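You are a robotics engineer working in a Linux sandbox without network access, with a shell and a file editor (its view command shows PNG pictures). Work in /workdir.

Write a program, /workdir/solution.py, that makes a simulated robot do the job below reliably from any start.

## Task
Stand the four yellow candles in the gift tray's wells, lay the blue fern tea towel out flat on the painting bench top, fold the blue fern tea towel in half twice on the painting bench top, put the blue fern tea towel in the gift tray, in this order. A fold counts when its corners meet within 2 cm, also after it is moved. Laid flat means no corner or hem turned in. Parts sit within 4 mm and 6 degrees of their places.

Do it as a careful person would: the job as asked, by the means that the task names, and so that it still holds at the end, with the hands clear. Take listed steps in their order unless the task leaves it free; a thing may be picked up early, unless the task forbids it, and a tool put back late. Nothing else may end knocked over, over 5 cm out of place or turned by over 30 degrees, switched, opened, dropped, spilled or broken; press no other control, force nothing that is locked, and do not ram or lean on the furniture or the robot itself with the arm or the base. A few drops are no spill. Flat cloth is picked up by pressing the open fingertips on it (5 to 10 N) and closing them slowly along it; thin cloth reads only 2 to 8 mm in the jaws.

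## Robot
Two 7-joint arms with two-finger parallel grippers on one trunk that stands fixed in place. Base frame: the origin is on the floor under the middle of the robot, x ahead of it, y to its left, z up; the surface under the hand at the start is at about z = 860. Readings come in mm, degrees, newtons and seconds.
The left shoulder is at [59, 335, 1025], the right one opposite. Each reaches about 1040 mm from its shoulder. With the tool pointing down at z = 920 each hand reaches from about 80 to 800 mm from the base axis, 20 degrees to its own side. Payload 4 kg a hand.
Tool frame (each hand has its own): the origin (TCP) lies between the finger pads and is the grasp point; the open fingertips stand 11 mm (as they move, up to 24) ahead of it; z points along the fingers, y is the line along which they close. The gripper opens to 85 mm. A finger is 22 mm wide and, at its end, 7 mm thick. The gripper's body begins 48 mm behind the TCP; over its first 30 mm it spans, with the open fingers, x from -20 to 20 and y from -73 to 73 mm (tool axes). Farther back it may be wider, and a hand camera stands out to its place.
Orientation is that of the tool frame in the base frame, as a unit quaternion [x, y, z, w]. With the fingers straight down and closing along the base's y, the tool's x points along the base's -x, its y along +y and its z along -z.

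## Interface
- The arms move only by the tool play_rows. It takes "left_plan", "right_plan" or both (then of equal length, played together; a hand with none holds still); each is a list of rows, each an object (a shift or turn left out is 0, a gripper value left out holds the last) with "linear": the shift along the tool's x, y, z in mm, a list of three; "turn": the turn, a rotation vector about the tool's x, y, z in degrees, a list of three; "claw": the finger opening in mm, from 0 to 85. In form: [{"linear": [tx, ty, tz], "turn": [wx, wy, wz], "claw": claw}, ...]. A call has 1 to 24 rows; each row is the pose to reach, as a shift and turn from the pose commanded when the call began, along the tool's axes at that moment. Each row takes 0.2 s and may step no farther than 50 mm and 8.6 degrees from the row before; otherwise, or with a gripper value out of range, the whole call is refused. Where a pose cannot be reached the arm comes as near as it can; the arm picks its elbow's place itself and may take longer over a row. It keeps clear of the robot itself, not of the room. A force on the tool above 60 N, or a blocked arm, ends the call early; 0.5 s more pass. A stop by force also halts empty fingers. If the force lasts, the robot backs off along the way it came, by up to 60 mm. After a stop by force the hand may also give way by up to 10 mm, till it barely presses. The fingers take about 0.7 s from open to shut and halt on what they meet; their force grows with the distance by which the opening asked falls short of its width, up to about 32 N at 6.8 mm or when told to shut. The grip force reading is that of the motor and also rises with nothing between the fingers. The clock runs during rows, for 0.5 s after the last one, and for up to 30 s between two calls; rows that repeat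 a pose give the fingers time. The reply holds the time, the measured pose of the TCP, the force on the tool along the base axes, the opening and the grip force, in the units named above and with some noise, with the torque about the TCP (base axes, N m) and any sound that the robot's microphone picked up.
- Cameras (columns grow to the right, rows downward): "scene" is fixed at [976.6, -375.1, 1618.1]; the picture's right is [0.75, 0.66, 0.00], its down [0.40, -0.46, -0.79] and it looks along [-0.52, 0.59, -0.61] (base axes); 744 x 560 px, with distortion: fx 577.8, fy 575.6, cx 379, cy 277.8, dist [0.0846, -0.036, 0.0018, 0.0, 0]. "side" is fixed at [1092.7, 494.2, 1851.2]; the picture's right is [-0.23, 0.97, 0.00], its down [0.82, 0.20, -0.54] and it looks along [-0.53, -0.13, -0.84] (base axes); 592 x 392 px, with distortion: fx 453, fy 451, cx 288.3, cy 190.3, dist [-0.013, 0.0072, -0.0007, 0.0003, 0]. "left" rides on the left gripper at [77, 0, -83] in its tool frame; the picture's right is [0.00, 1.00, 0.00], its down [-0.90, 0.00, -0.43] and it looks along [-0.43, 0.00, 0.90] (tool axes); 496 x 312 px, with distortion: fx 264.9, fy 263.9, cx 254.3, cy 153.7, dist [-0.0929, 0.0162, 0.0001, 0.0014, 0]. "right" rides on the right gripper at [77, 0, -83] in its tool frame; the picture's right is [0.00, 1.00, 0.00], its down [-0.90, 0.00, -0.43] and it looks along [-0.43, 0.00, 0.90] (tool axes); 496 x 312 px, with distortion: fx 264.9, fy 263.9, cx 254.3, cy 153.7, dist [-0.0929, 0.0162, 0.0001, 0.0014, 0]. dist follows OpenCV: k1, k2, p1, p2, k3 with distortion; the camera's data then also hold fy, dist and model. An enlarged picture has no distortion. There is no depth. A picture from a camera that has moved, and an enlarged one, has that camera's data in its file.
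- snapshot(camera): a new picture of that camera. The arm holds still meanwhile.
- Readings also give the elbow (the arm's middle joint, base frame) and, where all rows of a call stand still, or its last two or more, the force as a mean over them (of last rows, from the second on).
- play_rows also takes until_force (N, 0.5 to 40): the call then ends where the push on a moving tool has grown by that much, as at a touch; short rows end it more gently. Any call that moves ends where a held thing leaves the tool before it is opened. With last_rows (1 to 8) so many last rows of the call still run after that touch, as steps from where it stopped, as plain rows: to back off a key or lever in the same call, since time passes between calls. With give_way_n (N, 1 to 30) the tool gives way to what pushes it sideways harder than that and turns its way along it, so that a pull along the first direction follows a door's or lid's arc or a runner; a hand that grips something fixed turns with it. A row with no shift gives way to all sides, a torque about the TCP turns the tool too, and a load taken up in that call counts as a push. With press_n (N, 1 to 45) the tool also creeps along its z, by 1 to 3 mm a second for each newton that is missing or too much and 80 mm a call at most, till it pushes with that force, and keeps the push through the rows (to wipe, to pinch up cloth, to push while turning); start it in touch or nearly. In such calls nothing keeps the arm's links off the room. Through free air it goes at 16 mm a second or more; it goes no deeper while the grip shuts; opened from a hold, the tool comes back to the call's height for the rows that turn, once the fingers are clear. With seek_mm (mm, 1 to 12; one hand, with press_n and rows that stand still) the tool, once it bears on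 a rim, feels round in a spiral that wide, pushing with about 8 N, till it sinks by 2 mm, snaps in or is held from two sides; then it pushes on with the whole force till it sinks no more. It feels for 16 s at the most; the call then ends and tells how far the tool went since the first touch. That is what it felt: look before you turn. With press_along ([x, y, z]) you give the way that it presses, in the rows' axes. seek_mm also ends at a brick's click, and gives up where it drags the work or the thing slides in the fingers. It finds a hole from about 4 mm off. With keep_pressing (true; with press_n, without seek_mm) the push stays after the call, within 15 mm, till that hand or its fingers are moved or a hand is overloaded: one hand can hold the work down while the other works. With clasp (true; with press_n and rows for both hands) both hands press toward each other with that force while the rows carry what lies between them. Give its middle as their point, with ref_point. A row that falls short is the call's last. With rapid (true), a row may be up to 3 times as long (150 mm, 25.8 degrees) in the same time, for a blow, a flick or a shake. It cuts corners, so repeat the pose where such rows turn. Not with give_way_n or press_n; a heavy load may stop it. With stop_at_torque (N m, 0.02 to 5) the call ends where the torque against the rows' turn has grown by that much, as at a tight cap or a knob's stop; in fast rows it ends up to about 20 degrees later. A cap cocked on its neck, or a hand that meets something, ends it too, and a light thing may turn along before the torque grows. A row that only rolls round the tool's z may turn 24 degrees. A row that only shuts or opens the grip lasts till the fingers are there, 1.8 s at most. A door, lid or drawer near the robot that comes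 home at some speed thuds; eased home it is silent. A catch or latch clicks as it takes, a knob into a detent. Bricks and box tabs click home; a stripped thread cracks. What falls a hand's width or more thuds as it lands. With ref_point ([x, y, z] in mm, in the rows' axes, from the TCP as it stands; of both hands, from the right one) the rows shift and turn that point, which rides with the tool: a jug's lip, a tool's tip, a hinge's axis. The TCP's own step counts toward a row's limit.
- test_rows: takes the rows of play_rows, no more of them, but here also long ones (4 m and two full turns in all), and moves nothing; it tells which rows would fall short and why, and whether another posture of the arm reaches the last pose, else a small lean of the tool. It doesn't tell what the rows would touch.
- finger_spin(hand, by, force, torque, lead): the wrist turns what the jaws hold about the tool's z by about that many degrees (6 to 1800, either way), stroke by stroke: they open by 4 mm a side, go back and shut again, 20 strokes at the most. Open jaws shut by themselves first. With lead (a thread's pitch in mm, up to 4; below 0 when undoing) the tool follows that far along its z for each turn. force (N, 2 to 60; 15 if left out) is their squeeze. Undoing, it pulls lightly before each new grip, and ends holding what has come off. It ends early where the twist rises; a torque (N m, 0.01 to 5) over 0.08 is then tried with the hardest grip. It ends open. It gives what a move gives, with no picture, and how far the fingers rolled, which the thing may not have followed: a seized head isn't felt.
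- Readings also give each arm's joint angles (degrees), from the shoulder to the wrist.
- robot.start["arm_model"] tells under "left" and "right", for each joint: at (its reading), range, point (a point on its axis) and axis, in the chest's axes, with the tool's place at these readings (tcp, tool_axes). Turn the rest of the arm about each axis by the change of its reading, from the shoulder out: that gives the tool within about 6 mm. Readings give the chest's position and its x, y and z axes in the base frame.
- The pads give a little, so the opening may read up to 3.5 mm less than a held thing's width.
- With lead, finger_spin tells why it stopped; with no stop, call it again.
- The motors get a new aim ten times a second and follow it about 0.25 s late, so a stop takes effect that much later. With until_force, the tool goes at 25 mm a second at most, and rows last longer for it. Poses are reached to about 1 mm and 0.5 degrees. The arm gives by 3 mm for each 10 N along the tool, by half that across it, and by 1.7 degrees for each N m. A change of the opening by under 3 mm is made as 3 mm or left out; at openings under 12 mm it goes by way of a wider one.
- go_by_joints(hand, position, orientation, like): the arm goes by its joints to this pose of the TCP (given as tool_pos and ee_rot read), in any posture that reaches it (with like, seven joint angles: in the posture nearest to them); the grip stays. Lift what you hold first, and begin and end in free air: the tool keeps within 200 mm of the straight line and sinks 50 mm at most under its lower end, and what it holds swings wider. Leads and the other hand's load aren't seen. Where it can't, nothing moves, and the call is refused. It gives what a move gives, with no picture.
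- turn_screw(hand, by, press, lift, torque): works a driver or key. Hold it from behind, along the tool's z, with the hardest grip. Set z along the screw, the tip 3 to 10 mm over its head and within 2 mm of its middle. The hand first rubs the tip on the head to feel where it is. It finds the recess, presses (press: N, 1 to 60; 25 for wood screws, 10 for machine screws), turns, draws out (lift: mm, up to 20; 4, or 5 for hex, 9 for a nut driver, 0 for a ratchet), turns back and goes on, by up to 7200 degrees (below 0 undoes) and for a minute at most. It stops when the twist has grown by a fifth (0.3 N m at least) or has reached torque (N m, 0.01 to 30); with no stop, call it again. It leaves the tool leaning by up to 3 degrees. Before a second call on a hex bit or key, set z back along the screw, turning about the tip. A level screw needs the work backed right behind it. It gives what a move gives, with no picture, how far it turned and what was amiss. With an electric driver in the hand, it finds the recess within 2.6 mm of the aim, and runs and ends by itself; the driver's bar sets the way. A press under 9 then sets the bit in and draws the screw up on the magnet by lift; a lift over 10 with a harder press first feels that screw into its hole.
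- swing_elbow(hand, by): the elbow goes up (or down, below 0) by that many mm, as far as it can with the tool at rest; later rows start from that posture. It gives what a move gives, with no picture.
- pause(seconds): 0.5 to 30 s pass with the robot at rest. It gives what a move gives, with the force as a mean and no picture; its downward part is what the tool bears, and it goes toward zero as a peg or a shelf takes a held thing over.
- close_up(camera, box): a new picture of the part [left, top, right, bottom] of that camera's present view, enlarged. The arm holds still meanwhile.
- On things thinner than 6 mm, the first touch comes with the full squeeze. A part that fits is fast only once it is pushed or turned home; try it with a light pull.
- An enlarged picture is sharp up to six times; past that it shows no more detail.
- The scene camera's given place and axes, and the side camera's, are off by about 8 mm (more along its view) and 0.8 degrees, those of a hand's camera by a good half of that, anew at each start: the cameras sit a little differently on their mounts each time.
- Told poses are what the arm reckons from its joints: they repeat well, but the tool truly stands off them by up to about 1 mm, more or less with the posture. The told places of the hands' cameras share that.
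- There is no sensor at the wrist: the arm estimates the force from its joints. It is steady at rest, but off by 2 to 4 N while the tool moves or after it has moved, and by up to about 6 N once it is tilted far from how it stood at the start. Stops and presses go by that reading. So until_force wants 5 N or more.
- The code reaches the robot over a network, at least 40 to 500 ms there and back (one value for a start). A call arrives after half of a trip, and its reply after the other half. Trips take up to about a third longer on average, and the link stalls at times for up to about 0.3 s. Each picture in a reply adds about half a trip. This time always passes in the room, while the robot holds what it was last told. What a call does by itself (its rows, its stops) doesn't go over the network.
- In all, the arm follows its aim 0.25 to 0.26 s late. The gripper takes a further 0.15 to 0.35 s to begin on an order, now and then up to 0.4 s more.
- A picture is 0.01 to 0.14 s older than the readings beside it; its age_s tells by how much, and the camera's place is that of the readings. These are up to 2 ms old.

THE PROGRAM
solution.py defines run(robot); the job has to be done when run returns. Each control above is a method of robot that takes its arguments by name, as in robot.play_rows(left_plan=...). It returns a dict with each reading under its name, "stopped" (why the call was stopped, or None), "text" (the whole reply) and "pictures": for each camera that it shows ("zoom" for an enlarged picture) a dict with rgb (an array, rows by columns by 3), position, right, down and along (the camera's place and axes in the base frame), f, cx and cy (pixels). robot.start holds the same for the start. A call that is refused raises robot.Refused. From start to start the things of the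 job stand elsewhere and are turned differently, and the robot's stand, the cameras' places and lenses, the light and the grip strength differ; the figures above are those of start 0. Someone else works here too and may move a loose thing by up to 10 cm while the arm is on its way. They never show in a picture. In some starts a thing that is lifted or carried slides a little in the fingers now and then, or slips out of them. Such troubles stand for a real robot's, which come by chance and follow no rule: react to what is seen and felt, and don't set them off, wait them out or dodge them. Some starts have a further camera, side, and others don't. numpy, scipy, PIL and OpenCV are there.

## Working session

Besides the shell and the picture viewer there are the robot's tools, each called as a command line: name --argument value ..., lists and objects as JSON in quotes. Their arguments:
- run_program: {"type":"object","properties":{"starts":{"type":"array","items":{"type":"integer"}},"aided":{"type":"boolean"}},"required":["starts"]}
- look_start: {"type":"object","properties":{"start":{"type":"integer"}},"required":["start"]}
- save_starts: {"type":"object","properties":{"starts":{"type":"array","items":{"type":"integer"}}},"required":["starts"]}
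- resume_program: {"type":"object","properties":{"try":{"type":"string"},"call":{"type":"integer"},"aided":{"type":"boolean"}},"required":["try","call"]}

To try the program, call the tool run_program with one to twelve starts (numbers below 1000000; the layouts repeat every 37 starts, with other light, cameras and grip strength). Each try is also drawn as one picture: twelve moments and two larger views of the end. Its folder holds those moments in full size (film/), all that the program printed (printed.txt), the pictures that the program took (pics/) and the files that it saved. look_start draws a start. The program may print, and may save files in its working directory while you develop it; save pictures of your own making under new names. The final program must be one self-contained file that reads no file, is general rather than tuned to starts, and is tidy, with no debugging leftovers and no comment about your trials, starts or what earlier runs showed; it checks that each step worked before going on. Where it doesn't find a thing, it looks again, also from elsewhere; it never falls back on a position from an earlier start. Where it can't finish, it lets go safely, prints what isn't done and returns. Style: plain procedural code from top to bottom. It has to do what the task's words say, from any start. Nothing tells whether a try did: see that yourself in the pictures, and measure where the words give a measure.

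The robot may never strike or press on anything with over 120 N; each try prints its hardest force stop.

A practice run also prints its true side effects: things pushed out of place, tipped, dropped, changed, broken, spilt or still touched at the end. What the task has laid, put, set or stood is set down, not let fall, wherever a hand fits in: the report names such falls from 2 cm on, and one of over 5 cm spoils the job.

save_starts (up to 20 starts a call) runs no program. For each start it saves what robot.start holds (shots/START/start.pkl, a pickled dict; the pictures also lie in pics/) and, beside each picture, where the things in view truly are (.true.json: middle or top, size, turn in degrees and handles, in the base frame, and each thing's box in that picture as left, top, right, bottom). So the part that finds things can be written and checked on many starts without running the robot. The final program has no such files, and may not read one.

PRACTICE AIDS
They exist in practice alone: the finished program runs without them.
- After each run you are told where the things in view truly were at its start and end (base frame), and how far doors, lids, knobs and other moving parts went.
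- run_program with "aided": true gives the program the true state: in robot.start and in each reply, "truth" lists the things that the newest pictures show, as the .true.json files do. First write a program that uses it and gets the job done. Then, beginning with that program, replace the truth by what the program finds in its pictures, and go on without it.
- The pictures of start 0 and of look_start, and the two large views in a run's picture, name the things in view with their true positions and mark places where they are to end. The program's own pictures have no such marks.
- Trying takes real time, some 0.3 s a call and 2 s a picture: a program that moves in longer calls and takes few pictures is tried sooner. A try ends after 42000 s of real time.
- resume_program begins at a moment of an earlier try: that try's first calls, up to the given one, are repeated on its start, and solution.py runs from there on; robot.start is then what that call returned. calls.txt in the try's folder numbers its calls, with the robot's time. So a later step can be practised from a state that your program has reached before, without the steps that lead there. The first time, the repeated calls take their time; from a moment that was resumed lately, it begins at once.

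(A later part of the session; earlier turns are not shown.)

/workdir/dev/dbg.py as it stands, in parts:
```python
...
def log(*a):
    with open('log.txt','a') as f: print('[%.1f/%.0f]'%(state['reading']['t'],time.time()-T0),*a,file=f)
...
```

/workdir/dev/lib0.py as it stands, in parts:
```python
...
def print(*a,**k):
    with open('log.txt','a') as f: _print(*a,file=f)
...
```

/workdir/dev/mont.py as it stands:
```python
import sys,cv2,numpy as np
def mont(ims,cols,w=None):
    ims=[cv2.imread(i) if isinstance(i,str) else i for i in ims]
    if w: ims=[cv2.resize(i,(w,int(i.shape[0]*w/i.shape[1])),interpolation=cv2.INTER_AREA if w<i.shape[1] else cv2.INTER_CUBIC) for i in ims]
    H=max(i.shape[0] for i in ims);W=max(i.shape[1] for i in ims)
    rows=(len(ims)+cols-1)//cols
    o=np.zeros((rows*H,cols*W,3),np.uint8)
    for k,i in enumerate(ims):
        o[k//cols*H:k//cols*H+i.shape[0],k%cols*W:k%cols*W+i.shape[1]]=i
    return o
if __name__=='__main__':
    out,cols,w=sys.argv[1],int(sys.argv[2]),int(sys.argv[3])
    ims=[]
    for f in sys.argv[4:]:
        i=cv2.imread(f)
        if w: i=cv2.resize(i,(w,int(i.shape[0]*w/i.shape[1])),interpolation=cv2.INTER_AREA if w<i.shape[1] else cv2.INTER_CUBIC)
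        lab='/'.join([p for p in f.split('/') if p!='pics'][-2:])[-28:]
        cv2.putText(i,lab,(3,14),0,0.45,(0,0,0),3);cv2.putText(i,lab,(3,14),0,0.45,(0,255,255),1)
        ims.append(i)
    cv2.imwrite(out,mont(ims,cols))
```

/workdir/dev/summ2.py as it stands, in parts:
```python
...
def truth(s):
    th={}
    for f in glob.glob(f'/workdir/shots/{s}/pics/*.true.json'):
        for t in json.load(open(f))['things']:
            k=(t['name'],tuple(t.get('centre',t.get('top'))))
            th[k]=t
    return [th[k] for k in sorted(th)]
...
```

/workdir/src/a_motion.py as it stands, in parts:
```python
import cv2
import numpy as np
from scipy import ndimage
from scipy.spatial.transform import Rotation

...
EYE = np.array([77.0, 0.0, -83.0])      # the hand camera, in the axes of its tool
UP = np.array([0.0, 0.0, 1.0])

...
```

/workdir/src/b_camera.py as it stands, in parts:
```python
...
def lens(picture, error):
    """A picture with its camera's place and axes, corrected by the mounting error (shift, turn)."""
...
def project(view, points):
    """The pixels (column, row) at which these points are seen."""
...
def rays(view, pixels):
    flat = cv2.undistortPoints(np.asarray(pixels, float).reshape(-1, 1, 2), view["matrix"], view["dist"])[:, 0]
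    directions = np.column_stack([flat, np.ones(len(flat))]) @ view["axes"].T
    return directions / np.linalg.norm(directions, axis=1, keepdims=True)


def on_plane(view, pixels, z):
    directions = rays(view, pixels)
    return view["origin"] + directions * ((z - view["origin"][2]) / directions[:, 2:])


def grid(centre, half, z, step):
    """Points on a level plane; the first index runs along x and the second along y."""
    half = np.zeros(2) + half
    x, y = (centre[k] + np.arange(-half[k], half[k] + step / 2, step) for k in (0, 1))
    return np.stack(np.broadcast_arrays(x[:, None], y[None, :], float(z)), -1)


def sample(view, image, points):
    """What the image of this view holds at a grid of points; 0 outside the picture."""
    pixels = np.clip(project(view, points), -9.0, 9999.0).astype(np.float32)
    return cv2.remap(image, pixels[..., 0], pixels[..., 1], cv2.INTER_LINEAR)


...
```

run_program --starts '[0,1,2,4,19,29,33,27]' --aided true

```text
start 0: the program ran to its end; ended at 29 s after 24 calls; force stops 0; side effects: none; picture: runs/010_start0/film.png
truly, at the start (base frame, mm): beeswax votive middle [327.0, 510.0, 878.0], turned 180.0 degrees; beeswax votive middle [416.0, 607.0, 898.0], turned -109.0 degrees; beeswax votive middle [465.0, 499.0, 877.0], turned -6.0 degrees; beeswax votive middle [542.0, 595.0, 898.0], turned -90.0 degrees; blue fern tea towel middle [425.0, 0.0, 880.0], its own corners [[314.0, -100.0, 863.0], [456.0, -58.0, 861.0], [541.0, 36.0, 868.0], [397.0, 70.0, 861.0]], 30% lying open; painting bench top top [740.0, 650.0, 860.0], turned -90.0 degrees; gift tray top [445.0, 797.0, 872.0], turned -90.0 degrees; wooden palette middle [680.0, -30.0, 862.0], turned -86.0 degrees; glass muller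 middle [730.0, 150.0, 910.0], turned 90.0 degrees; wet green brush middle [730.0, -221.0, 865.0], turned -89.0 degrees
truly, at the end (base frame, mm): beeswax votive middle [327.0, 510.0, 878.0], turned 180.0 degrees; beeswax votive middle [416.0, 607.0, 898.0], turned -109.0 degrees; beeswax votive middle [465.0, 499.0, 877.0], turned -6.0 degrees; beeswax votive middle [542.0, 595.0, 898.0], turned -90.0 degrees; blue fern tea towel middle [425.0, 0.0, 880.0], its own corners [[314.0, -100.0, 863.0], [456.0, -58.0, 861.0], [541.0, 36.0, 868.0], [397.0, 70.0, 861.0]], 30% lying open; painting bench top top [740.0, 650.0, 860.0], turned -90.0 degrees; gift tray top [445.0, 797.0, 872.0], turned -90.0 degrees; gift parts board middle [445.0, 730.0, 864.0], turned -90.0 degrees; gift tray middle [445.0, 770.0, 881.0], turned -90.0 degrees

start 1: the program ran to its end; ended at 32 s after 22 calls; force stops 0; side effects: none; picture: runs/010_start1/film.png
truly, at the start (base frame, mm): beeswax votive middle [398.0, -155.0, 898.0], turned -90.0 degrees; beeswax votive middle [461.0, -189.0, 898.0], turned 91.0 degrees; beeswax votive middle [528.0, -155.0, 898.0], turned -90.0 degrees; beeswax votive middle [598.0, -247.0, 877.0], turned 6.0 degrees; blue fern tea towel middle [489.0, -724.0, 879.0], its own corners [[371.0, -814.0, 862.0], [522.0, -774.0, 861.0], [620.0, -722.0, 861.0], [423.0, -663.0, 863.0]], 32% lying open; painting bench top top [790.0, -100.0, 860.0], turned -90.0 degrees; gift tray top [495.0, 47.0, 872.0], turned -90.0 degrees; gift tray middle [495.0, 20.0, 881.0], turned -90.0 degrees; gift parts board middle [495.0, -20.0, 864.0], turned -90.0 degrees
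truly, at the end (base frame, mm): beeswax votive middle [398.0, -155.0, 898.0], turned -90.0 degrees; beeswax votive middle [461.0, -189.0, 898.0], turned 91.0 degrees; beeswax votive middle [528.0, -155.0, 898.0], turned -90.0 degrees; beeswax votive middle [598.0, -247.0, 877.0], turned 6.0 degrees; blue fern tea towel middle [489.0, -724.0, 879.0], its own corners [[371.0, -814.0, 862.0], [522.0, -774.0, 861.0], [620.0, -722.0, 861.0], [423.0, -663.0, 863.0]], 32% lying open; painting bench top top [790.0, -100.0, 860.0], turned -90.0 degrees; gift tray top [495.0, 47.0, 872.0], turned -90.0 degrees; gift parts board middle [495.0, -20.0, 864.0], turned -90.0 degrees; gift tray middle [495.0, 20.0, 881.0], turned -90.0 degrees

start 2: the program ran to its end; ended at 35 s after 26 calls; force stops 0; side effects: none; picture: runs/010_start2/film.png
truly, at the start (base frame, mm): beeswax votive middle [383.0, 139.0, 898.0], turned 178.0 degrees; beeswax votive middle [492.0, 53.0, 877.0], turned -6.0 degrees; beeswax votive middle [557.0, 63.0, 877.0], turned -3.0 degrees; beeswax votive middle [672.0, 128.0, 877.0], turned -94.0 degrees; blue fern tea towel middle [481.0, -418.0, 877.0], its own corners [[375.0, -457.0, 878.0], [505.0, -483.0, 861.0], [632.0, -387.0, 878.0], [429.0, -333.0, 861.0]], 31% lying open; painting bench top top [790.0, 200.0, 860.0], turned -90.0 degrees; gift tray top [495.0, 347.0, 872.0], turned -90.0 degrees; gift tray middle [495.0, 320.0, 881.0], turned -90.0 degrees; gift parts board middle [495.0, 280.0, 864.0], turned -90.0 degrees; glass muller middle [780.0, -300.0, 910.0], turned 90.0 degrees
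truly, at the end (base frame, mm): beeswax votive middle [383.0, 139.0, 898.0], turned 178.0 degrees; beeswax votive middle [492.0, 53.0, 877.0], turned -6.0 degrees; beeswax votive middle [557.0, 63.0, 877.0], turned -3.0 degrees; beeswax votive middle [672.0, 128.0, 877.0], turned -94.0 degrees; blue fern tea towel middle [481.0, -418.0, 877.0], its own corners [[375.0, -457.0, 878.0], [505.0, -483.0, 861.0], [632.0, -387.0, 878.0], [429.0, -333.0, 861.0]], 31% lying open; painting bench top top [790.0, 200.0, 860.0], turned -90.0 degrees; gift tray top [495.0, 347.0, 872.0], turned -90.0 degrees; gift parts board middle [495.0, 280.0, 864.0], turned -90.0 degrees; gift tray middle [495.0, 320.0, 881.0], turned -90.0 degrees; wide priming brush middle [761.0, 400.0, 866.0], turned -92.0 degrees; blue handled flat brush middle [761.0, 471.0, 866.0], turned -87.0 degrees

start 4: the program ran to its end; ended at 26 s after 22 calls; force stops 0; side effects: none; picture: runs/010_start4/film.png
truly, at the start (base frame, mm): beeswax votive middle [410.0, 633.0, 898.0], turned -95.0 degrees; beeswax votive middle [462.0, 645.0, 898.0], turned -90.0 degrees; beeswax votive middle [527.0, 645.0, 898.0], turned -90.0 degrees; beeswax votive middle [586.0, 552.0, 878.0], turned -179.0 degrees; blue fern tea towel middle [498.0, 73.0, 876.0], its own corners [[380.0, -13.0, 863.0], [539.0, 14.0, 861.0], [640.0, 82.0, 861.0], [456.0, 198.0, 861.0]], 36% lying open; painting bench top top [790.0, 700.0, 860.0], turned -90.0 degrees; gift tray top [495.0, 847.0, 872.0], turned -90.0 degrees; gift parts board middle [495.0, 780.0, 864.0], turned -90.0 degrees; wooden palette middle [730.0, 20.0, 862.0], turned -86.0 degrees; gift tray middle [495.0, 820.0, 881.0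], turned -90.0 degrees
truly, at the end (base frame, mm): beeswax votive middle [410.0, 633.0, 898.0], turned -95.0 degrees; beeswax votive middle [462.0, 645.0, 898.0], turned -90.0 degrees; beeswax votive middle [527.0, 645.0, 898.0], turned -90.0 degrees; beeswax votive middle [586.0, 552.0, 878.0], turned -179.0 degrees; blue fern tea towel middle [498.0, 73.0, 876.0], its own corners [[380.0, -13.0, 863.0], [539.0, 14.0, 861.0], [640.0, 82.0, 861.0], [456.0, 198.0, 861.0]], 36% lying open; painting bench top top [790.0, 700.0, 860.0], turned -90.0 degrees; gift tray top [495.0, 847.0, 872.0], turned -90.0 degrees; gift parts board middle [495.0, 780.0, 864.0], turned -90.0 degrees; gift tray middle [495.0, 820.0, 881.0], turned -90.0 degrees

start 19: the program ran to its end; ended at 27 s after 24 calls; force stops 0; side effects: none; picture: runs/010_start19/film.png
truly, at the start (base frame, mm): beeswax votive middle [473.0, 113.0, 898.0], turned 131.0 degrees; beeswax votive middle [549.0, 54.0, 877.0], turned 3.0 degrees; beeswax votive middle [625.0, 120.0, 898.0], turned 98.0 degrees; beeswax votive middle [699.0, 59.0, 877.0], turned 4.0 degrees; blue fern tea towel middle [582.0, -415.0, 882.0], its own corners [[530.0, -513.0, 867.0], [616.0, -485.0, 861.0], [681.0, -407.0, 876.0], [531.0, -413.0, 863.0]], 24% lying open; painting bench top top [890.0, 200.0, 860.0], turned -90.0 degrees; gift tray top [595.0, 347.0, 872.0], turned -90.0 degrees; gift parts board middle [595.0, 280.0, 864.0], turned -90.0 degrees; gift tray middle [595.0, 320.0, 881.0], turned -90.0 degrees
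truly, at the end (base frame, mm): beeswax votive middle [473.0, 113.0, 898.0], turned 131.0 degrees; beeswax votive middle [549.0, 54.0, 877.0], turned 3.0 degrees; beeswax votive middle [625.0, 120.0, 898.0], turned 98.0 degrees; beeswax votive middle [699.0, 59.0, 877.0], turned 4.0 degrees; blue fern tea towel middle [582.0, -415.0, 882.0], its own corners [[530.0, -513.0, 867.0], [616.0, -485.0, 861.0], [681.0, -407.0, 876.0], [531.0, -413.0, 863.0]], 24% lying open; painting bench top top [890.0, 200.0, 860.0], turned -90.0 degrees; gift tray top [595.0, 347.0, 872.0], turned -90.0 degrees; gift tray middle [595.0, 320.0, 881.0], turned -90.0 degrees; gift parts board middle [595.0, 280.0, 864.0], turned -90.0 degrees; wide priming brush middle [861.0, 400.0, 866.0], turned -92.0 degrees
truly, parts that move: painting bench top right drawer slides from 0 (shut) to 601 (open) mm: 0 at the start, 0 to 0 on the way, 0 at the end; painting bench bottom right drawer slides from 0 (shut) to 601 (open) mm: 0 at the start, 0 to 0 on the way, 0 at the end

start 29: the program ran to its end; ended at 41 s after 26 calls; force stops 0; side effects: none; picture: runs/010_start29/film.png
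truly, at the start (base frame, mm): beeswax votive middle [384.0, 151.0, 877.0], turned -2.0 degrees; beeswax votive middle [468.0, 156.0, 877.0], turned -178.0 degrees; beeswax votive middle [527.0, 245.0, 898.0], turned -90.0 degrees; beeswax votive middle [670.0, 242.0, 878.0], turned -88.0 degrees; blue fern tea towel middle [485.0, -357.0, 878.0], its own corners [[383.0, -470.0, 862.0], [511.0, -400.0, 861.0], [613.0, -289.0, 862.0], [397.0, -308.0, 863.0]], 34% lying open; painting bench top top [790.0, 300.0, 860.0], turned -90.0 degrees; gift tray top [495.0, 447.0, 872.0], turned -90.0 degrees; glass muller middle [780.0, -200.0, 910.0], turned 90.0 degrees; gift parts board middle [495.0, 380.0, 864.0], turned -90.0 degrees; gift tray middle [495.0, 420.0, 881.0], turned -90.0 degrees; wooden palette middle [730.0, -380.0, 862.0], turned -86.0 degrees
truly, at the end (base frame, mm): beeswax votive middle [384.0, 151.0, 877.0], turned -2.0 degrees; beeswax votive middle [468.0, 156.0, 877.0], turned -178.0 degrees; beeswax votive middle [527.0, 245.0, 898.0], turned -90.0 degrees; beeswax votive middle [670.0, 242.0, 878.0], turned -88.0 degrees; blue fern tea towel middle [485.0, -357.0, 878.0], its own corners [[383.0, -470.0, 862.0], [511.0, -400.0, 861.0], [613.0, -289.0, 862.0], [397.0, -308.0, 863.0]], 34% lying open; painting bench top top [790.0, 300.0, 860.0], turned -90.0 degrees; gift tray top [495.0, 447.0, 872.0], turned -90.0 degrees; gift parts board middle [495.0, 380.0, 864.0], turned -90.0 degrees; gift tray middle [495.0, 420.0, 881.0], turned -90.0 degrees; wide priming brush middle [761.0, 500.0, 866.0], turned -92.0 degrees; blue handled flat brush middle [761.0, 571.0, 866.0], turned -87.0 degrees

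start 33: the program ran to its end; ended at 29 s after 24 calls; force stops 0; side effects: none; picture: runs/010_start33/film.png
truly, at the start (base frame, mm): beeswax votive middle [513.0, 199.0, 877.0], turned 176.0 degrees; beeswax votive middle [617.0, 262.0, 898.0], turned 178.0 degrees; beeswax votive middle [448.0, 213.0, 877.0], turned -2.0 degrees; beeswax votive middle [664.0, 313.0, 898.0], turned 8.0 degrees; blue fern tea towel middle [534.0, -321.0, 879.0], its own corners [[502.0, -424.0, 879.0], [576.0, -376.0, 861.0], [656.0, -322.0, 861.0], [474.0, -272.0, 861.0]], 29% lying open; painting bench top top [840.0, 350.0, 860.0], turned -90.0 degrees; gift tray top [545.0, 497.0, 872.0], turned -90.0 degrees; gift parts board middle [545.0, 430.0, 864.0], turned -90.0 degrees; gift tray middle [545.0, 470.0, 881.0], turned -90.0 degrees
truly, at the end (base frame, mm): beeswax votive middle [513.0, 199.0, 877.0], turned 176.0 degrees; beeswax votive middle [617.0, 262.0, 898.0], turned 178.0 degrees; beeswax votive middle [448.0, 213.0, 877.0], turned -2.0 degrees; beeswax votive middle [664.0, 313.0, 898.0], turned 8.0 degrees; blue fern tea towel middle [534.0, -321.0, 879.0], its own corners [[502.0, -424.0, 879.0], [576.0, -376.0, 861.0], [656.0, -322.0, 861.0], [474.0, -272.0, 861.0]], 29% lying open; painting bench top top [840.0, 350.0, 860.0], turned -90.0 degrees; gift tray top [545.0, 497.0, 872.0], turned -90.0 degrees; gift parts board middle [545.0, 430.0, 864.0], turned -90.0 degrees; gift tray middle [545.0, 470.0, 881.0], turned -90.0 degrees

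start 27: the program ran to its end; ended at 27 s after 20 calls; force stops 0; side effects: none; picture: runs/010_start27/film.png
truly, at the start (base frame, mm): beeswax votive middle [490.0, 69.0, 898.0], turned -142.0 degrees; beeswax votive middle [553.0, 73.0, 898.0], turned -45.0 degrees; beeswax votive middle [622.0, 75.0, 898.0], turned 96.0 degrees; beeswax votive middle [692.0, 95.0, 898.0], turned -90.0 degrees; blue fern tea towel middle [593.0, -397.0, 879.0], its own corners [[509.0, -492.0, 880.0], [625.0, -468.0, 861.0], [745.0, -396.0, 861.0], [578.0, -311.0, 871.0]], 27% lying open; painting bench top top [890.0, 150.0, 860.0], turned -90.0 degrees; gift tray top [595.0, 297.0, 872.0], turned -90.0 degrees
truly, at the end (base frame, mm): beeswax votive middle [490.0, 69.0, 898.0], turned -142.0 degrees; beeswax votive middle [553.0, 73.0, 898.0], turned -45.0 degrees; beeswax votive middle [622.0, 75.0, 898.0], turned 96.0 degrees; beeswax votive middle [692.0, 95.0, 898.0], turned -90.0 degrees; blue fern tea towel middle [593.0, -397.0, 879.0], its own corners [[509.0, -492.0, 880.0], [625.0, -468.0, 861.0], [745.0, -396.0, 861.0], [578.0, -311.0, 871.0]], 27% lying open; painting bench top top [890.0, 150.0, 860.0], turned -90.0 degrees; gift tray top [595.0, 297.0, 872.0], turned -90.0 degrees; gift tray middle [595.0, 270.0, 881.0], turned -90.0 degrees; gift parts board middle [595.0, 230.0, 864.0], turned -90.0 degrees; wide priming brush middle [861.0, 350.0, 866.0], turned -92.0 degrees
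```

```bash
cd /workdir; grep -h "moved [^N]\|STOP" runs/010*/log.txt; ls runs/010_start29/pics/*.png; python3 dev/mont.py view/a.png 3 496 $(ls runs/010_start29/pics/*.png | grep -v 000_)
```

```text
runs/010_start29/pics/000_left.png
runs/010_start29/pics/000_right.png
runs/010_start29/pics/000_scene.png
runs/010_start29/pics/000_side.png
runs/010_start29/pics/004_left.png
runs/010_start29/pics/005_right.png
runs/010_start29/pics/007_left.png
runs/010_start29/pics/008_right.png
runs/010_start29/pics/011_left.png
runs/010_start29/pics/012_right.png
runs/010_start29/pics/014_left.png
runs/010_start29/pics/015_right.png
runs/010_start29/pics/018_left.png
runs/010_start29/pics/019_zoom.png
runs/010_start29/pics/022_zoom.png
runs/010_start29/pics/024_zoom.png
runs/010_start29/pics/027_zoom.png
runs/010_start29/pics/029_zoom.png
runs/010_start29/pics/032_zoom.png
```

View /workdir/view/a.png

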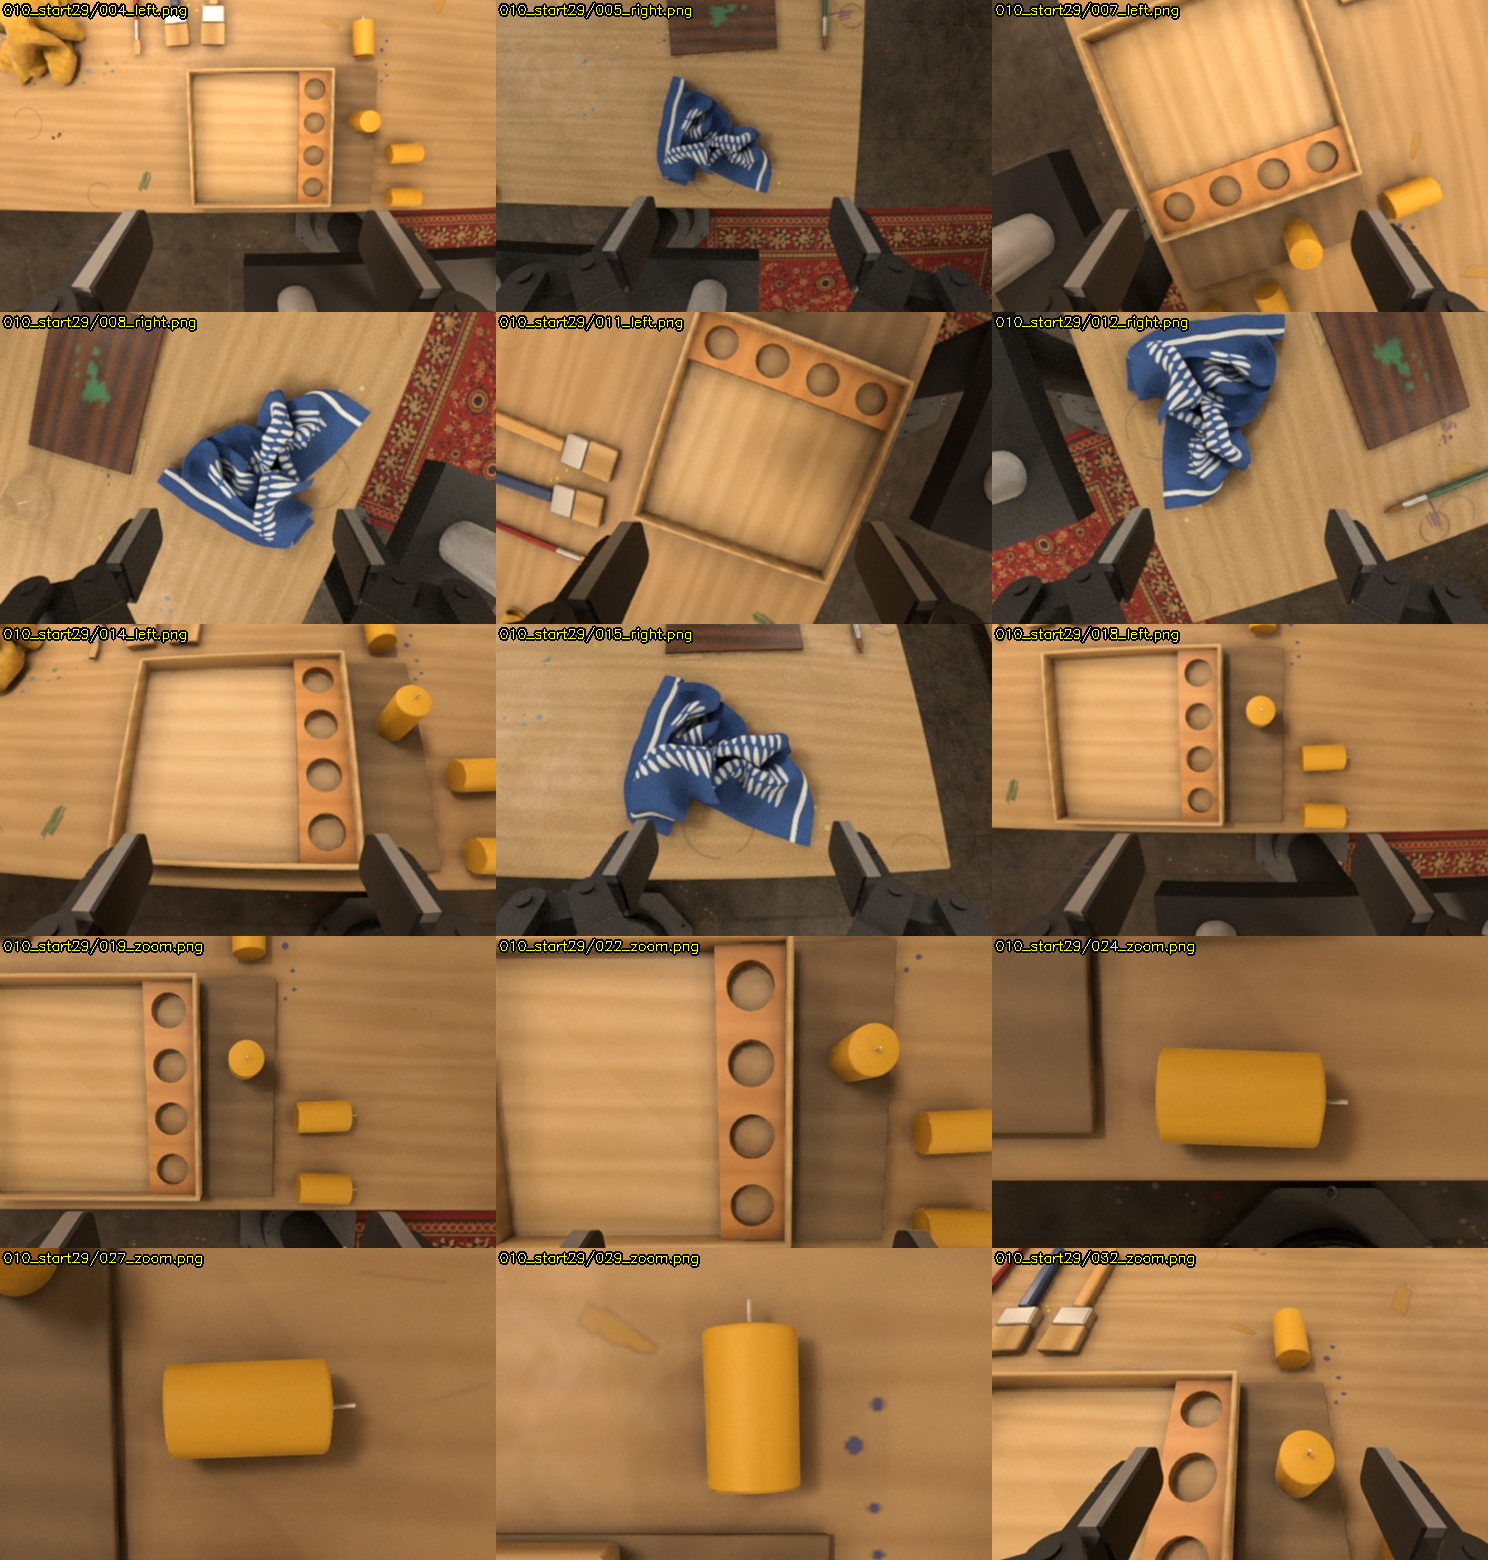

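```bash
cd /workdir; python3 dev/mont.py view/a.png 4 400 $(for s in 0 1 2 4 19 33 27; do ls runs/010_start$s/pics/*zoom.png | head -2; done) $(for s in 0 1 2 4 19 33; do ls runs/010_start$s/pics/*zoom.png | sed -n 3p; done)
```

```text
(no output)
```

View /workdir/view/a.png

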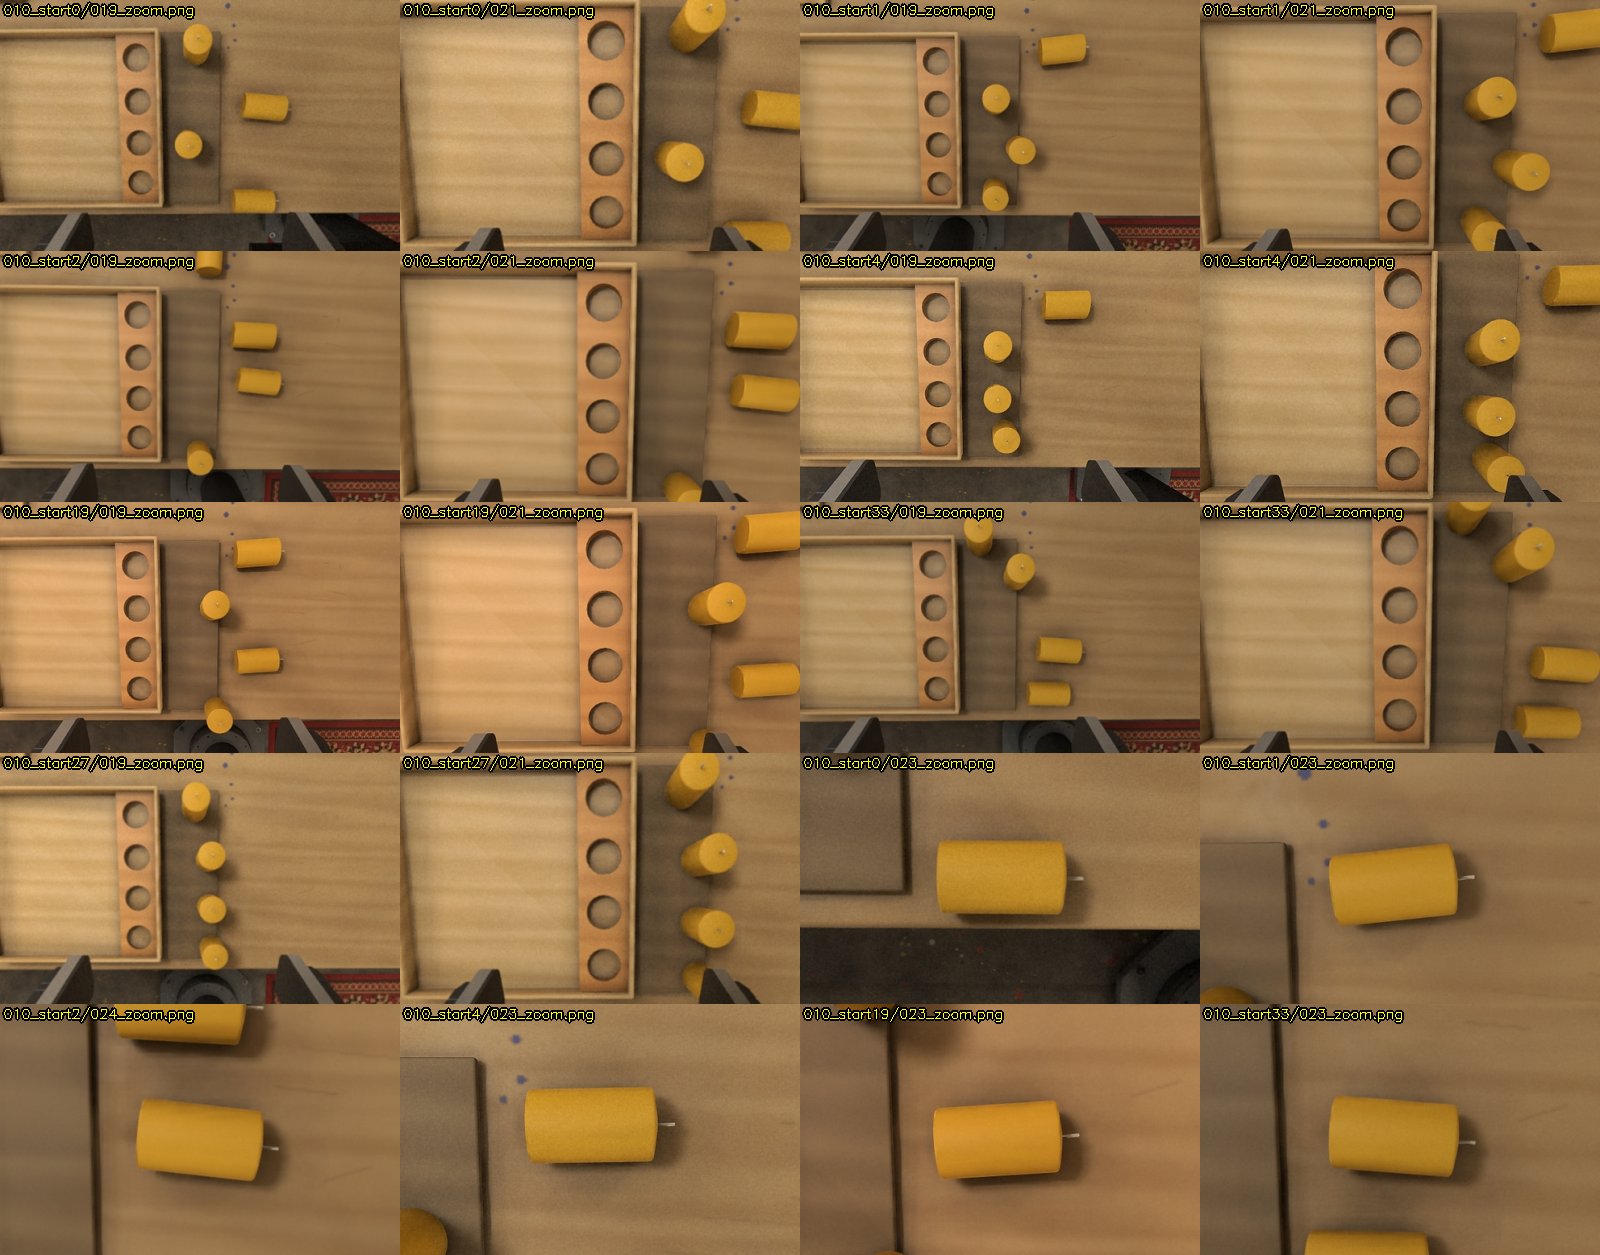

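```bash
cd /workdir; cat >> src/b_camera.py <<'E'

def matches(first, second, points):
    """Pixels of the same small marks in two views, found on the plane of these points."""
    images, seen = [], np.ones(points.shape[:2], np.uint8)
    for view in (first, second):
        grey = np.log(view["rgb"].astype(np.float32).sum(2) + 30.0)
        free = np.ones(grey.shape, np.uint8)
        free[int(FINGER_ROW * len(free)):] = 0
        seen &= sample(view, free, points)
        detail = sample(view, grey, points)
        detail = cv2.GaussianBlur(detail, (0, 0), 1.0) - cv2.GaussianBlur(detail, (0, 0), 8.0)
        images.append((128.0 + 120.0 * np.tanh(5.0 * detail)).astype(np.uint8))
    marks = cv2.goodFeaturesToTrack(images[0], 150, 0.005, 9, mask=cv2.erode(seen, np.ones((25, 25))), blockSize=7)
    if marks is None:
        return np.zeros((0, 2)), np.zeros((0, 2))
    there = cv2.calcOpticalFlowPyrLK(*images, marks, None, winSize=(19, 19), maxLevel=2)[0]
    back = cv2.calcOpticalFlowPyrLK(*images[::-1], there, None, winSize=(19, 19), maxLevel=2)[0]
    pairs = []
    for a, b, c in zip(marks[:, 0], there[:, 0], back[:, 0]):
        if np.linalg.norm(c - a) < 0.4 and np.linalg.norm(b - a) < 30.0 and np.all(b > 0) and np.all(b[::-1] < seen.shape):
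            patches = [cv2.getRectSubPix(image, (17, 17), tuple(map(float, p))) for image, p in zip(images, (a, b))]
            if cv2.matchTemplate(*patches, cv2.TM_CCOEFF_NORMED)[0, 0] > 0.8:
                pairs.append([a[::-1], b[::-1]])
    step = points[1, 0, 0] - points[0, 0, 0]
    places = np.concatenate([np.reshape(pairs, (-1, 2, 2)) * step, np.zeros((len(pairs), 2, 1))], 2) + points[0, 0]
    return project(first, places[:, 0]), project(second, places[:, 1])


def mounting_error(pictures, points):
    """The error of a hand camera's mounting that makes its lines of sight to the same marks meet."""
    error = np.zeros(6)
    for _ in range(2):
        views = [lens(picture, error) for picture in pictures]
        pairs = [(i, j, *matches(views[i], views[j], points)) for i, j in combinations(range(len(views)), 2)]
        pairs = [pair for pair in pairs if len(pair[2])]

        def misses(guess):
            views = [lens(picture, guess) for picture in pictures]
            gaps = [guess / [8.0, 8.0, 8.0, 0.9, 0.9, 0.9]]
            for i, j, a, b in pairs:
                across = np.cross(rays(views[i], a), rays(views[j], b))
                gaps.append(across @ (views[i]["origin"] - views[j]["origin"]) / np.linalg.norm(across, axis=1))
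            return np.concatenate(gaps)

        error = least_squares(misses, error, loss="cauchy", f_scale=0.8).x
    return error

E
sed -i 's/^import cv2/from itertools import combinations\n\nimport cv2/; s/^from scipy.spatial.transform/from scipy.optimize import least_squares\nfrom scipy.spatial.transform/; s/^UP = np.array(\[0.0, 0.0, 1.0\])/FINGER_ROW = 0.64   # the fingers hide the hand camera'"'"'s picture from this share of its height on\nUP = np.array([0.0, 0.0, 1.0])/' src/a_motion.py
cat > dev/off.py <<'E'
import glob,json,sys,os,numpy as np,cv2
src=''.join(open(f).read() for f in sorted(glob.glob('/workdir/src/[a-y]*.py')))
exec(compile(src,'src','exec'),globals())
def loadpic(path):
    p=json.load(open(path.replace('.png','.json')))
    p['rgb']=cv2.imread(path)[...,::-1].copy(); return p
from mont import mont
def pics(d,suffix=''): return [f for f in sorted(glob.glob(d+'/pics/*'+suffix+'.png')) if '/000_' not in f]
def lab(i,t):
    i=np.ascontiguousarray(i); cv2.putText(i,t,(3,14),0,0.45,(0,0,0),3);cv2.putText(i,t,(3,14),0,0.45,(255,255,0),1); return i
def save(ims,cols,w=None,f='/workdir/view/a.png'): cv2.imwrite(f,mont(ims,cols,w)[...,::-1])
E
cat > dev/c1.py <<'E'
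from off import *
import time
np.set_printoptions(suppress=True,precision=2,linewidth=160)
for s in (0,1,2,4,19,29,33,27):
    d=f'runs/010_start{s}'
    for h,sg in (('left',1),('right',-1)):
        P=[loadpic(f) for f in pics(d,h)][:4]
        pts=grid([520,400*sg],260,860,1.2)
        t=time.time();e=mounting_error(P,pts)
        V=[lens(p,e) for p in P]; n=[];z=[];g=[]
        for i,j in combinations(range(4),2):
            a,b=matches(V[i],V[j],pts); n.append(len(a))
            if len(a):
                ra,rb=rays(V[i],a),rays(V[j],b); c=np.cross(ra,rb); dd=V[j]['origin']-V[i]['origin']
                g+=list(c@dd/np.linalg.norm(c,axis=1)); tt=np.sum(np.cross(dd,rb)*c,1)/np.sum(c*c,1); 
                if j==3: z+=list(V[i]['origin'][2]+tt*ra[:,2])
        z=np.array(z); z=z[abs(z-860)<10]
        print(s,h,e,n,'gap %.2f'%np.median(np.abs(g)),'z %.1f (%d)'%(np.median(z),len(z)),'%.1fs'%(time.time()-t))
E
cd /workdir; PYTHONPATH=dev python3 dev/c1.py
```

```text
Traceback (most recent call last):
  File "/workdir/dev/c1.py", line 1, in <module>
    from off import *
  File "/workdir/dev/off.py", line 1, in <module>
    import glob,json,sys,os,numpy as np,cv2
ModuleNotFoundError: No module named 'cv2'
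```

```bash
cd /workdir; echo $PYTHONPATH; python3 dev/c1.py
```

```text
0 left [-0.52 -2.71 13.24 -0.66 -0.05  0.02] [26, 31, 37, 28, 23, 24] gap 0.95 z 861.8 (79) 2.2s
0 right [-0.2  -0.    0.5   0.24 -0.03 -0.29] [28, 16, 13, 106, 5, 0] gap 0.12 z 859.3 (17) 2.3s
1 left [-0.88  0.17 -3.95  0.46  0.08  0.07] [35, 55, 47, 101, 25, 32] gap 0.15 z 862.0 (86) 2.4s
1 right [ 4.74 -0.72  1.11 -0.28 -0.55  0.54] [49, 40, 48, 30, 39, 26] gap 0.78 z 859.9 (106) 2.6s
2 left [-0.32 -0.5   0.53  0.36 -0.04  3.19] [24, 39, 45, 68, 15, 18] gap 0.31 z 866.1 (31) 2.4s
2 right [ 6.67  2.38 12.05  0.16  0.19 -0.58] [104, 101, 42, 119, 39, 34] gap 0.30 z 861.2 (48) 2.2s
4 left [ 1.09 -1.12 -0.3  -1.15  0.17 -1.05] [25, 28, 40, 22, 16, 28] gap 1.19 z 862.8 (68) 2.1s
4 right [-1.08 -0.44 -3.22 -0.13  0.54 -1.47] [15, 11, 6, 104, 0, 1] gap 0.03 z 860.2 (6) 2.8s
19 left [-0.3  -1.19  4.66  0.15 -0.26  2.65] [13, 11, 35, 71, 8, 12] gap 0.10 z 864.1 (26) 2.3s
19 right [-0.95 -0.4  -0.74  0.2   0.32 -0.42] [54, 63, 15, 123, 12, 12] gap 0.12 z 857.5 (22) 2.1s
29 left [-0.23 -1.1   8.73 -0.21 -0.25  0.24] [53, 58, 48, 47, 19, 42] gap 0.45 z 863.9 (11) 1.9s
29 right [ 2.61  0.   -9.24 -0.32  0.41 -0.48] [97, 97, 32, 97, 26, 20] gap 0.32 z 860.3 (26) 2.5s
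33 left [ 1.45 -1.79 10.25 -0.13  0.42  0.81] [84, 74, 45, 97, 42, 39] gap 0.48 z 868.7 (24) 2.6s
33 right [-0.46 -0.7   6.59 -0.09 -0.24 -3.45] [83, 69, 28, 117, 41, 39] gap 0.30 z 860.6 (54) 2.1s
27 left [ 0.07  2.16 -9.08 -0.47  0.37 -1.33] [28, 41, 21, 62, 15, 25] gap 0.30 z 862.5 (49) 2.1s
27 right [-0.54 -3.95 15.48  0.26  0.25 -0.85] [63, 67, 24, 128, 25, 21] gap 0.28 z 858.7 (15) 3.3s
```

```bash
cd /workdir; cat > dev/c2.py <<'E'
from off import *
ims=[]
for s,h,sg in ((4,'left',1),(33,'right',-1)):
    d=f'runs/010_start{s}'
    P=[loadpic(f) for f in pics(d,h)][:4]
    pts=grid([520,400*sg],260,860,1.2)
    V=[lens(p,np.zeros(6)) for p in P]
    for i,j in ((0,1),(1,2),(0,3),(1,3)):
        a,b=matches(V[i],V[j],pts)
        im=(sample(V[i],V[i]['rgb'],pts)//2+sample(V[j],V[j]['rgb'],pts)//2)
        A=(on_plane(V[i],a,860)-pts[0,0])[:,1::-1]/1.2;B=(on_plane(V[j],b,860)-pts[0,0])[:,1::-1]/1.2
        for p,q in zip(A,B): cv2.line(im,tuple(p.astype(int).tolist()),tuple((p+(q-p)*2).astype(int).tolist()),(0,255,0),1); cv2.circle(im,tuple(p.astype(int).tolist()),2,(255,0,0),-1)
        ims.append(im)
save(ims,4)
E
python3 dev/c2.py
```

```text
(no output)
```

View /workdir/view/a.png

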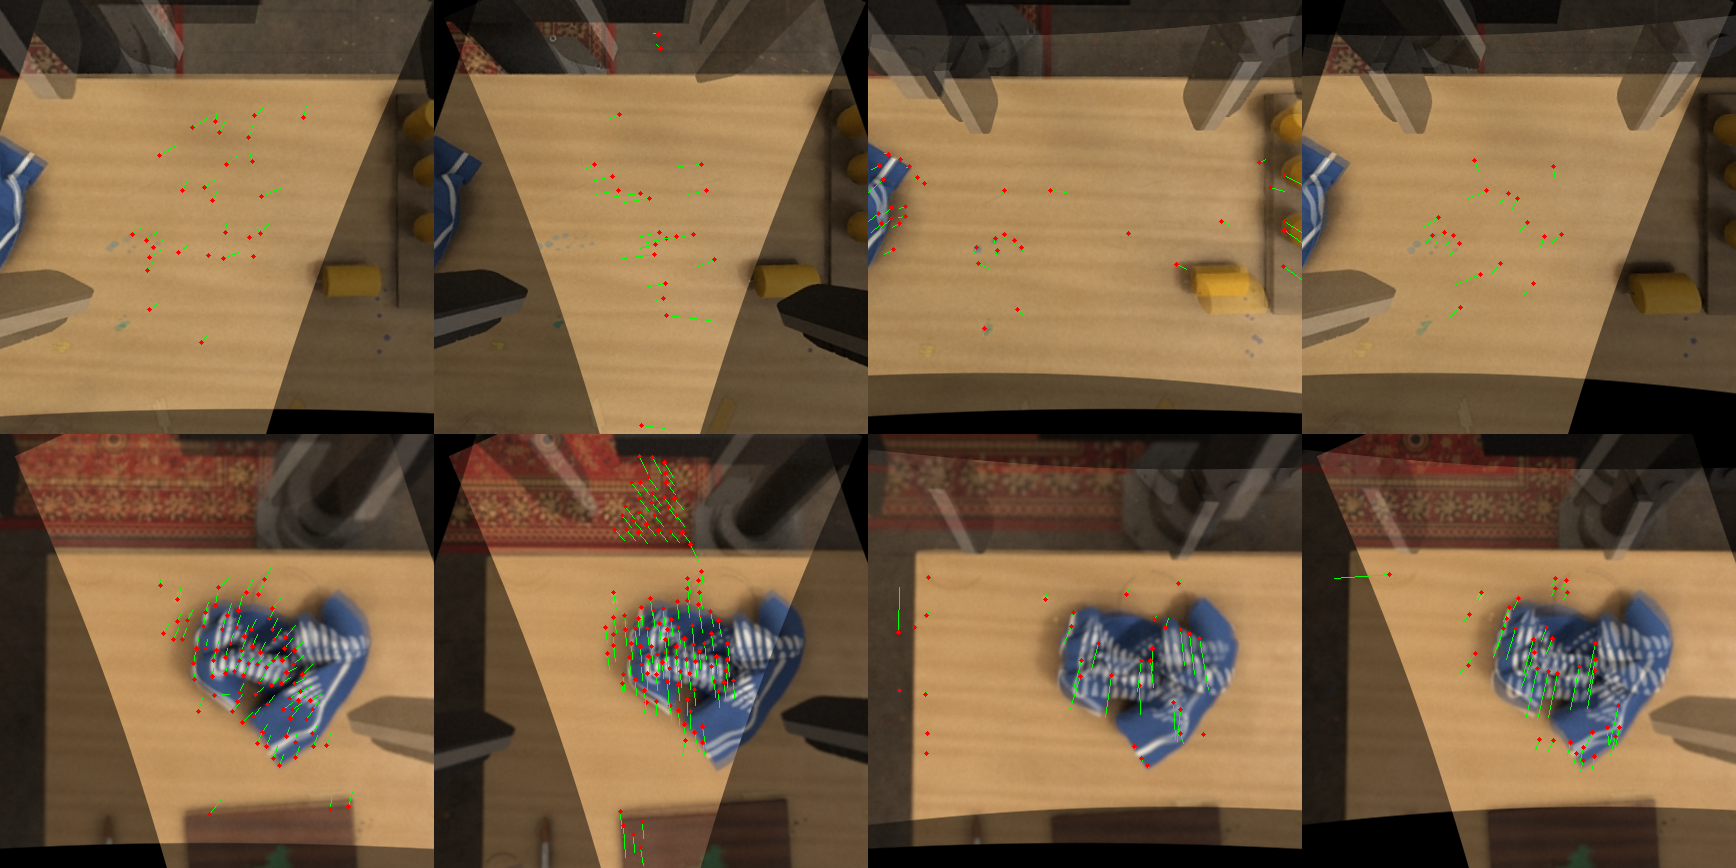

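```bash
cd /workdir; python3 - <<'E'
import re
s=open('src/b_camera.py').read()
i=s.index('def matches(')
s=s[:i]+'''def matches(first, second, points):
    """Pixels of the same small marks in two views, found on the plane of these points."""
    images, seen = [], np.ones(points.shape[:2], np.uint8)
    for view in (first, second):
        grey = np.log(view["rgb"][..., 0].astype(np.float32) + 30.0)
        free = np.ones(grey.shape, np.uint8)
        free[int(FINGER_ROW * len(free)):] = 0
        seen &= sample(view, free, points)
        detail = sample(view, grey, points)
        detail = cv2.GaussianBlur(detail, (0, 0), 1.2) - cv2.GaussianBlur(detail, (0, 0), 8.0)
        images.append((128.0 + 120.0 * np.tanh(3.0 * detail)).astype(np.uint8))
    distinct = cv2.cornerMinEigenVal(images[0], 9) > 2e-4
    marks = cv2.goodFeaturesToTrack(images[0], 200, 0.001, 9, mask=cv2.erode(seen, np.ones((21, 21))) & distinct, blockSize=9)
    pairs = []
    if marks is not None:
        there = cv2.calcOpticalFlowPyrLK(*images, marks, None, winSize=(17, 17), maxLevel=2)[0]
        back = cv2.calcOpticalFlowPyrLK(*images[::-1], there, None, winSize=(17, 17), maxLevel=2)[0]
        for a, b, c in zip(marks[:, 0], there[:, 0], back[:, 0]):
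            if np.linalg.norm(c - a) < 0.3 and np.linalg.norm(b - a) < 30.0:
                patches = [cv2.getRectSubPix(image, (17, 17), p.tolist()) for image, p in zip(images, (a, b))]
                if cv2.matchTemplate(*patches, cv2.TM_CCOEFF_NORMED)[0, 0] > 0.85:
                    pairs.append([[a[1], a[0], 0.0], [b[1], b[0], 0.0]])
    places = points[0, 0] + np.reshape(pairs, (-1, 2, 3)) * (points[1, 0, 0] - points[0, 0, 0])
    return project(first, places[:, 0]), project(second, places[:, 1])


def mounting_error(pictures, points):
    """The error of a hand camera's mounting that makes its lines of sight to the same marks meet."""
    error, level = np.zeros(6), points[0, 0, 2]
    for scale in (2.0, 0.6):
        views = [lens(picture, error) for picture in pictures]
        pairs = [(i, j, *matches(views[i], views[j], points)) for i, j in combinations(range(len(views)), 2)]

        def misses(guess):
            views = [lens(picture, guess) for picture in pictures]
            gaps = [np.tile(guess / [20.0, 20.0, 15.0, 2.0, 2.0, 2.0], 12)]
            for i, j, a, b in pairs:
                if len(a):
                    a, b = on_plane(views[i], a, level), on_plane(views[j], b, level)
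                    parallax = sum(sign * (views[k]["origin"] - p) / (views[k]["origin"][2] - level)
                                   for sign, k, p in ((1.0, i, a), (-1.0, j, b)))
                    height = np.sum((b - a) * parallax, 1) / (np.sum(parallax ** 2, 1) + 1e-3)
                    gaps.append((b - a - height[:, None] * parallax)[:, :2].ravel())
            return np.concatenate(gaps)

        error = least_squares(misses, error, loss="cauchy", f_scale=scale).x
    return error

'''
open('src/b_camera.py','w').write(s)
E
cat > dev/c1.py <<'E'
from off import *
import time
np.set_printoptions(suppress=True,precision=2,linewidth=160)
ims=[]
for s in (0,1,2,4,19,29,33,27):
    d=f'runs/010_start{s}'; T=json.load(open(d+'/truth.json'))
    for h,sg in (('left',1),('right',-1)):
        P=[loadpic(f) for f in pics(d,h)][:4]
        pts=grid([520,400*sg],260,860,1.2)
        t=time.time();e=mounting_error(P,pts)
        V=[lens(p,e) for p in P]; n=[];z=[];g=[]
        for i,j in combinations(range(4),2):
            a,b=matches(V[i],V[j],pts); n.append(len(a))
        print(s,h,e,n,'%.1fs'%(time.time()-t))
E
python3 dev/c1.py
```

```text
0 left [ 0.64 -2.25  3.36 -0.8  -0.28 -0.06] [5, 5, 13, 3, 2, 2] 1.4s
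0 right [ 1.07  3.36  0.11  0.8  -0.19 -0.15] [21, 9, 9, 106, 5, 1] 1.4s
1 left [-1.94 -0.47 -3.53  0.36  0.24 -0.29] [13, 17, 23, 47, 16, 12] 1.4s
1 right [ 5.33 -2.42 -0.86 -0.55 -0.64 -0.22] [4, 4, 18, 5, 1, 4] 1.2s
2 left [-1.35  0.15  0.44  0.4   0.29  0.11] [11, 16, 28, 34, 6, 7] 1.4s
2 right [ 6.91  1.4  14.37  0.03  0.1  -0.21] [94, 91, 26, 100, 30, 24] 1.4s
4 left [ 3.58  4.23  9.12 -0.11 -0.41 -0.02] [3, 2, 23, 4, 4, 3] 1.3s
4 right [-0.18 -1.06 -0.51 -0.17  0.16 -0.08] [9, 10, 4, 105, 0, 0] 1.3s
19 left [ 2.52 -0.78  0.43 -0.02 -0.64  0.1 ] [7, 5, 21, 40, 3, 1] 1.3s
19 right [ 2.75 -4.03  1.38 -0.37 -0.25 -0.68] [53, 59, 13, 126, 13, 11] 1.3s
29 left [ 0.91 -0.18 12.16  0.01 -0.4   0.03] [29, 34, 30, 27, 10, 17] 1.5s
29 right [ 3.4   0.15 -3.54 -0.15  0.37 -0.93] [73, 80, 31, 87, 16, 12] 1.5s
33 left [ 3.76 -1.97 15.68 -0.02  0.19 -0.05] [49, 40, 23, 64, 27, 19] 1.5s
33 right [ 1.24  0.96 18.1   0.51 -0.08 -6.43] [65, 57, 33, 75, 20, 22] 1.7s
27 left [ 0.13  6.88 -2.    0.39  0.12  0.01] [6, 10, 9, 31, 1, 4] 1.7s
27 right [ 2.42 -2.87 24.01  0.76  0.26 -4.61] [64, 57, 11, 116, 16, 18] 1.7s
```

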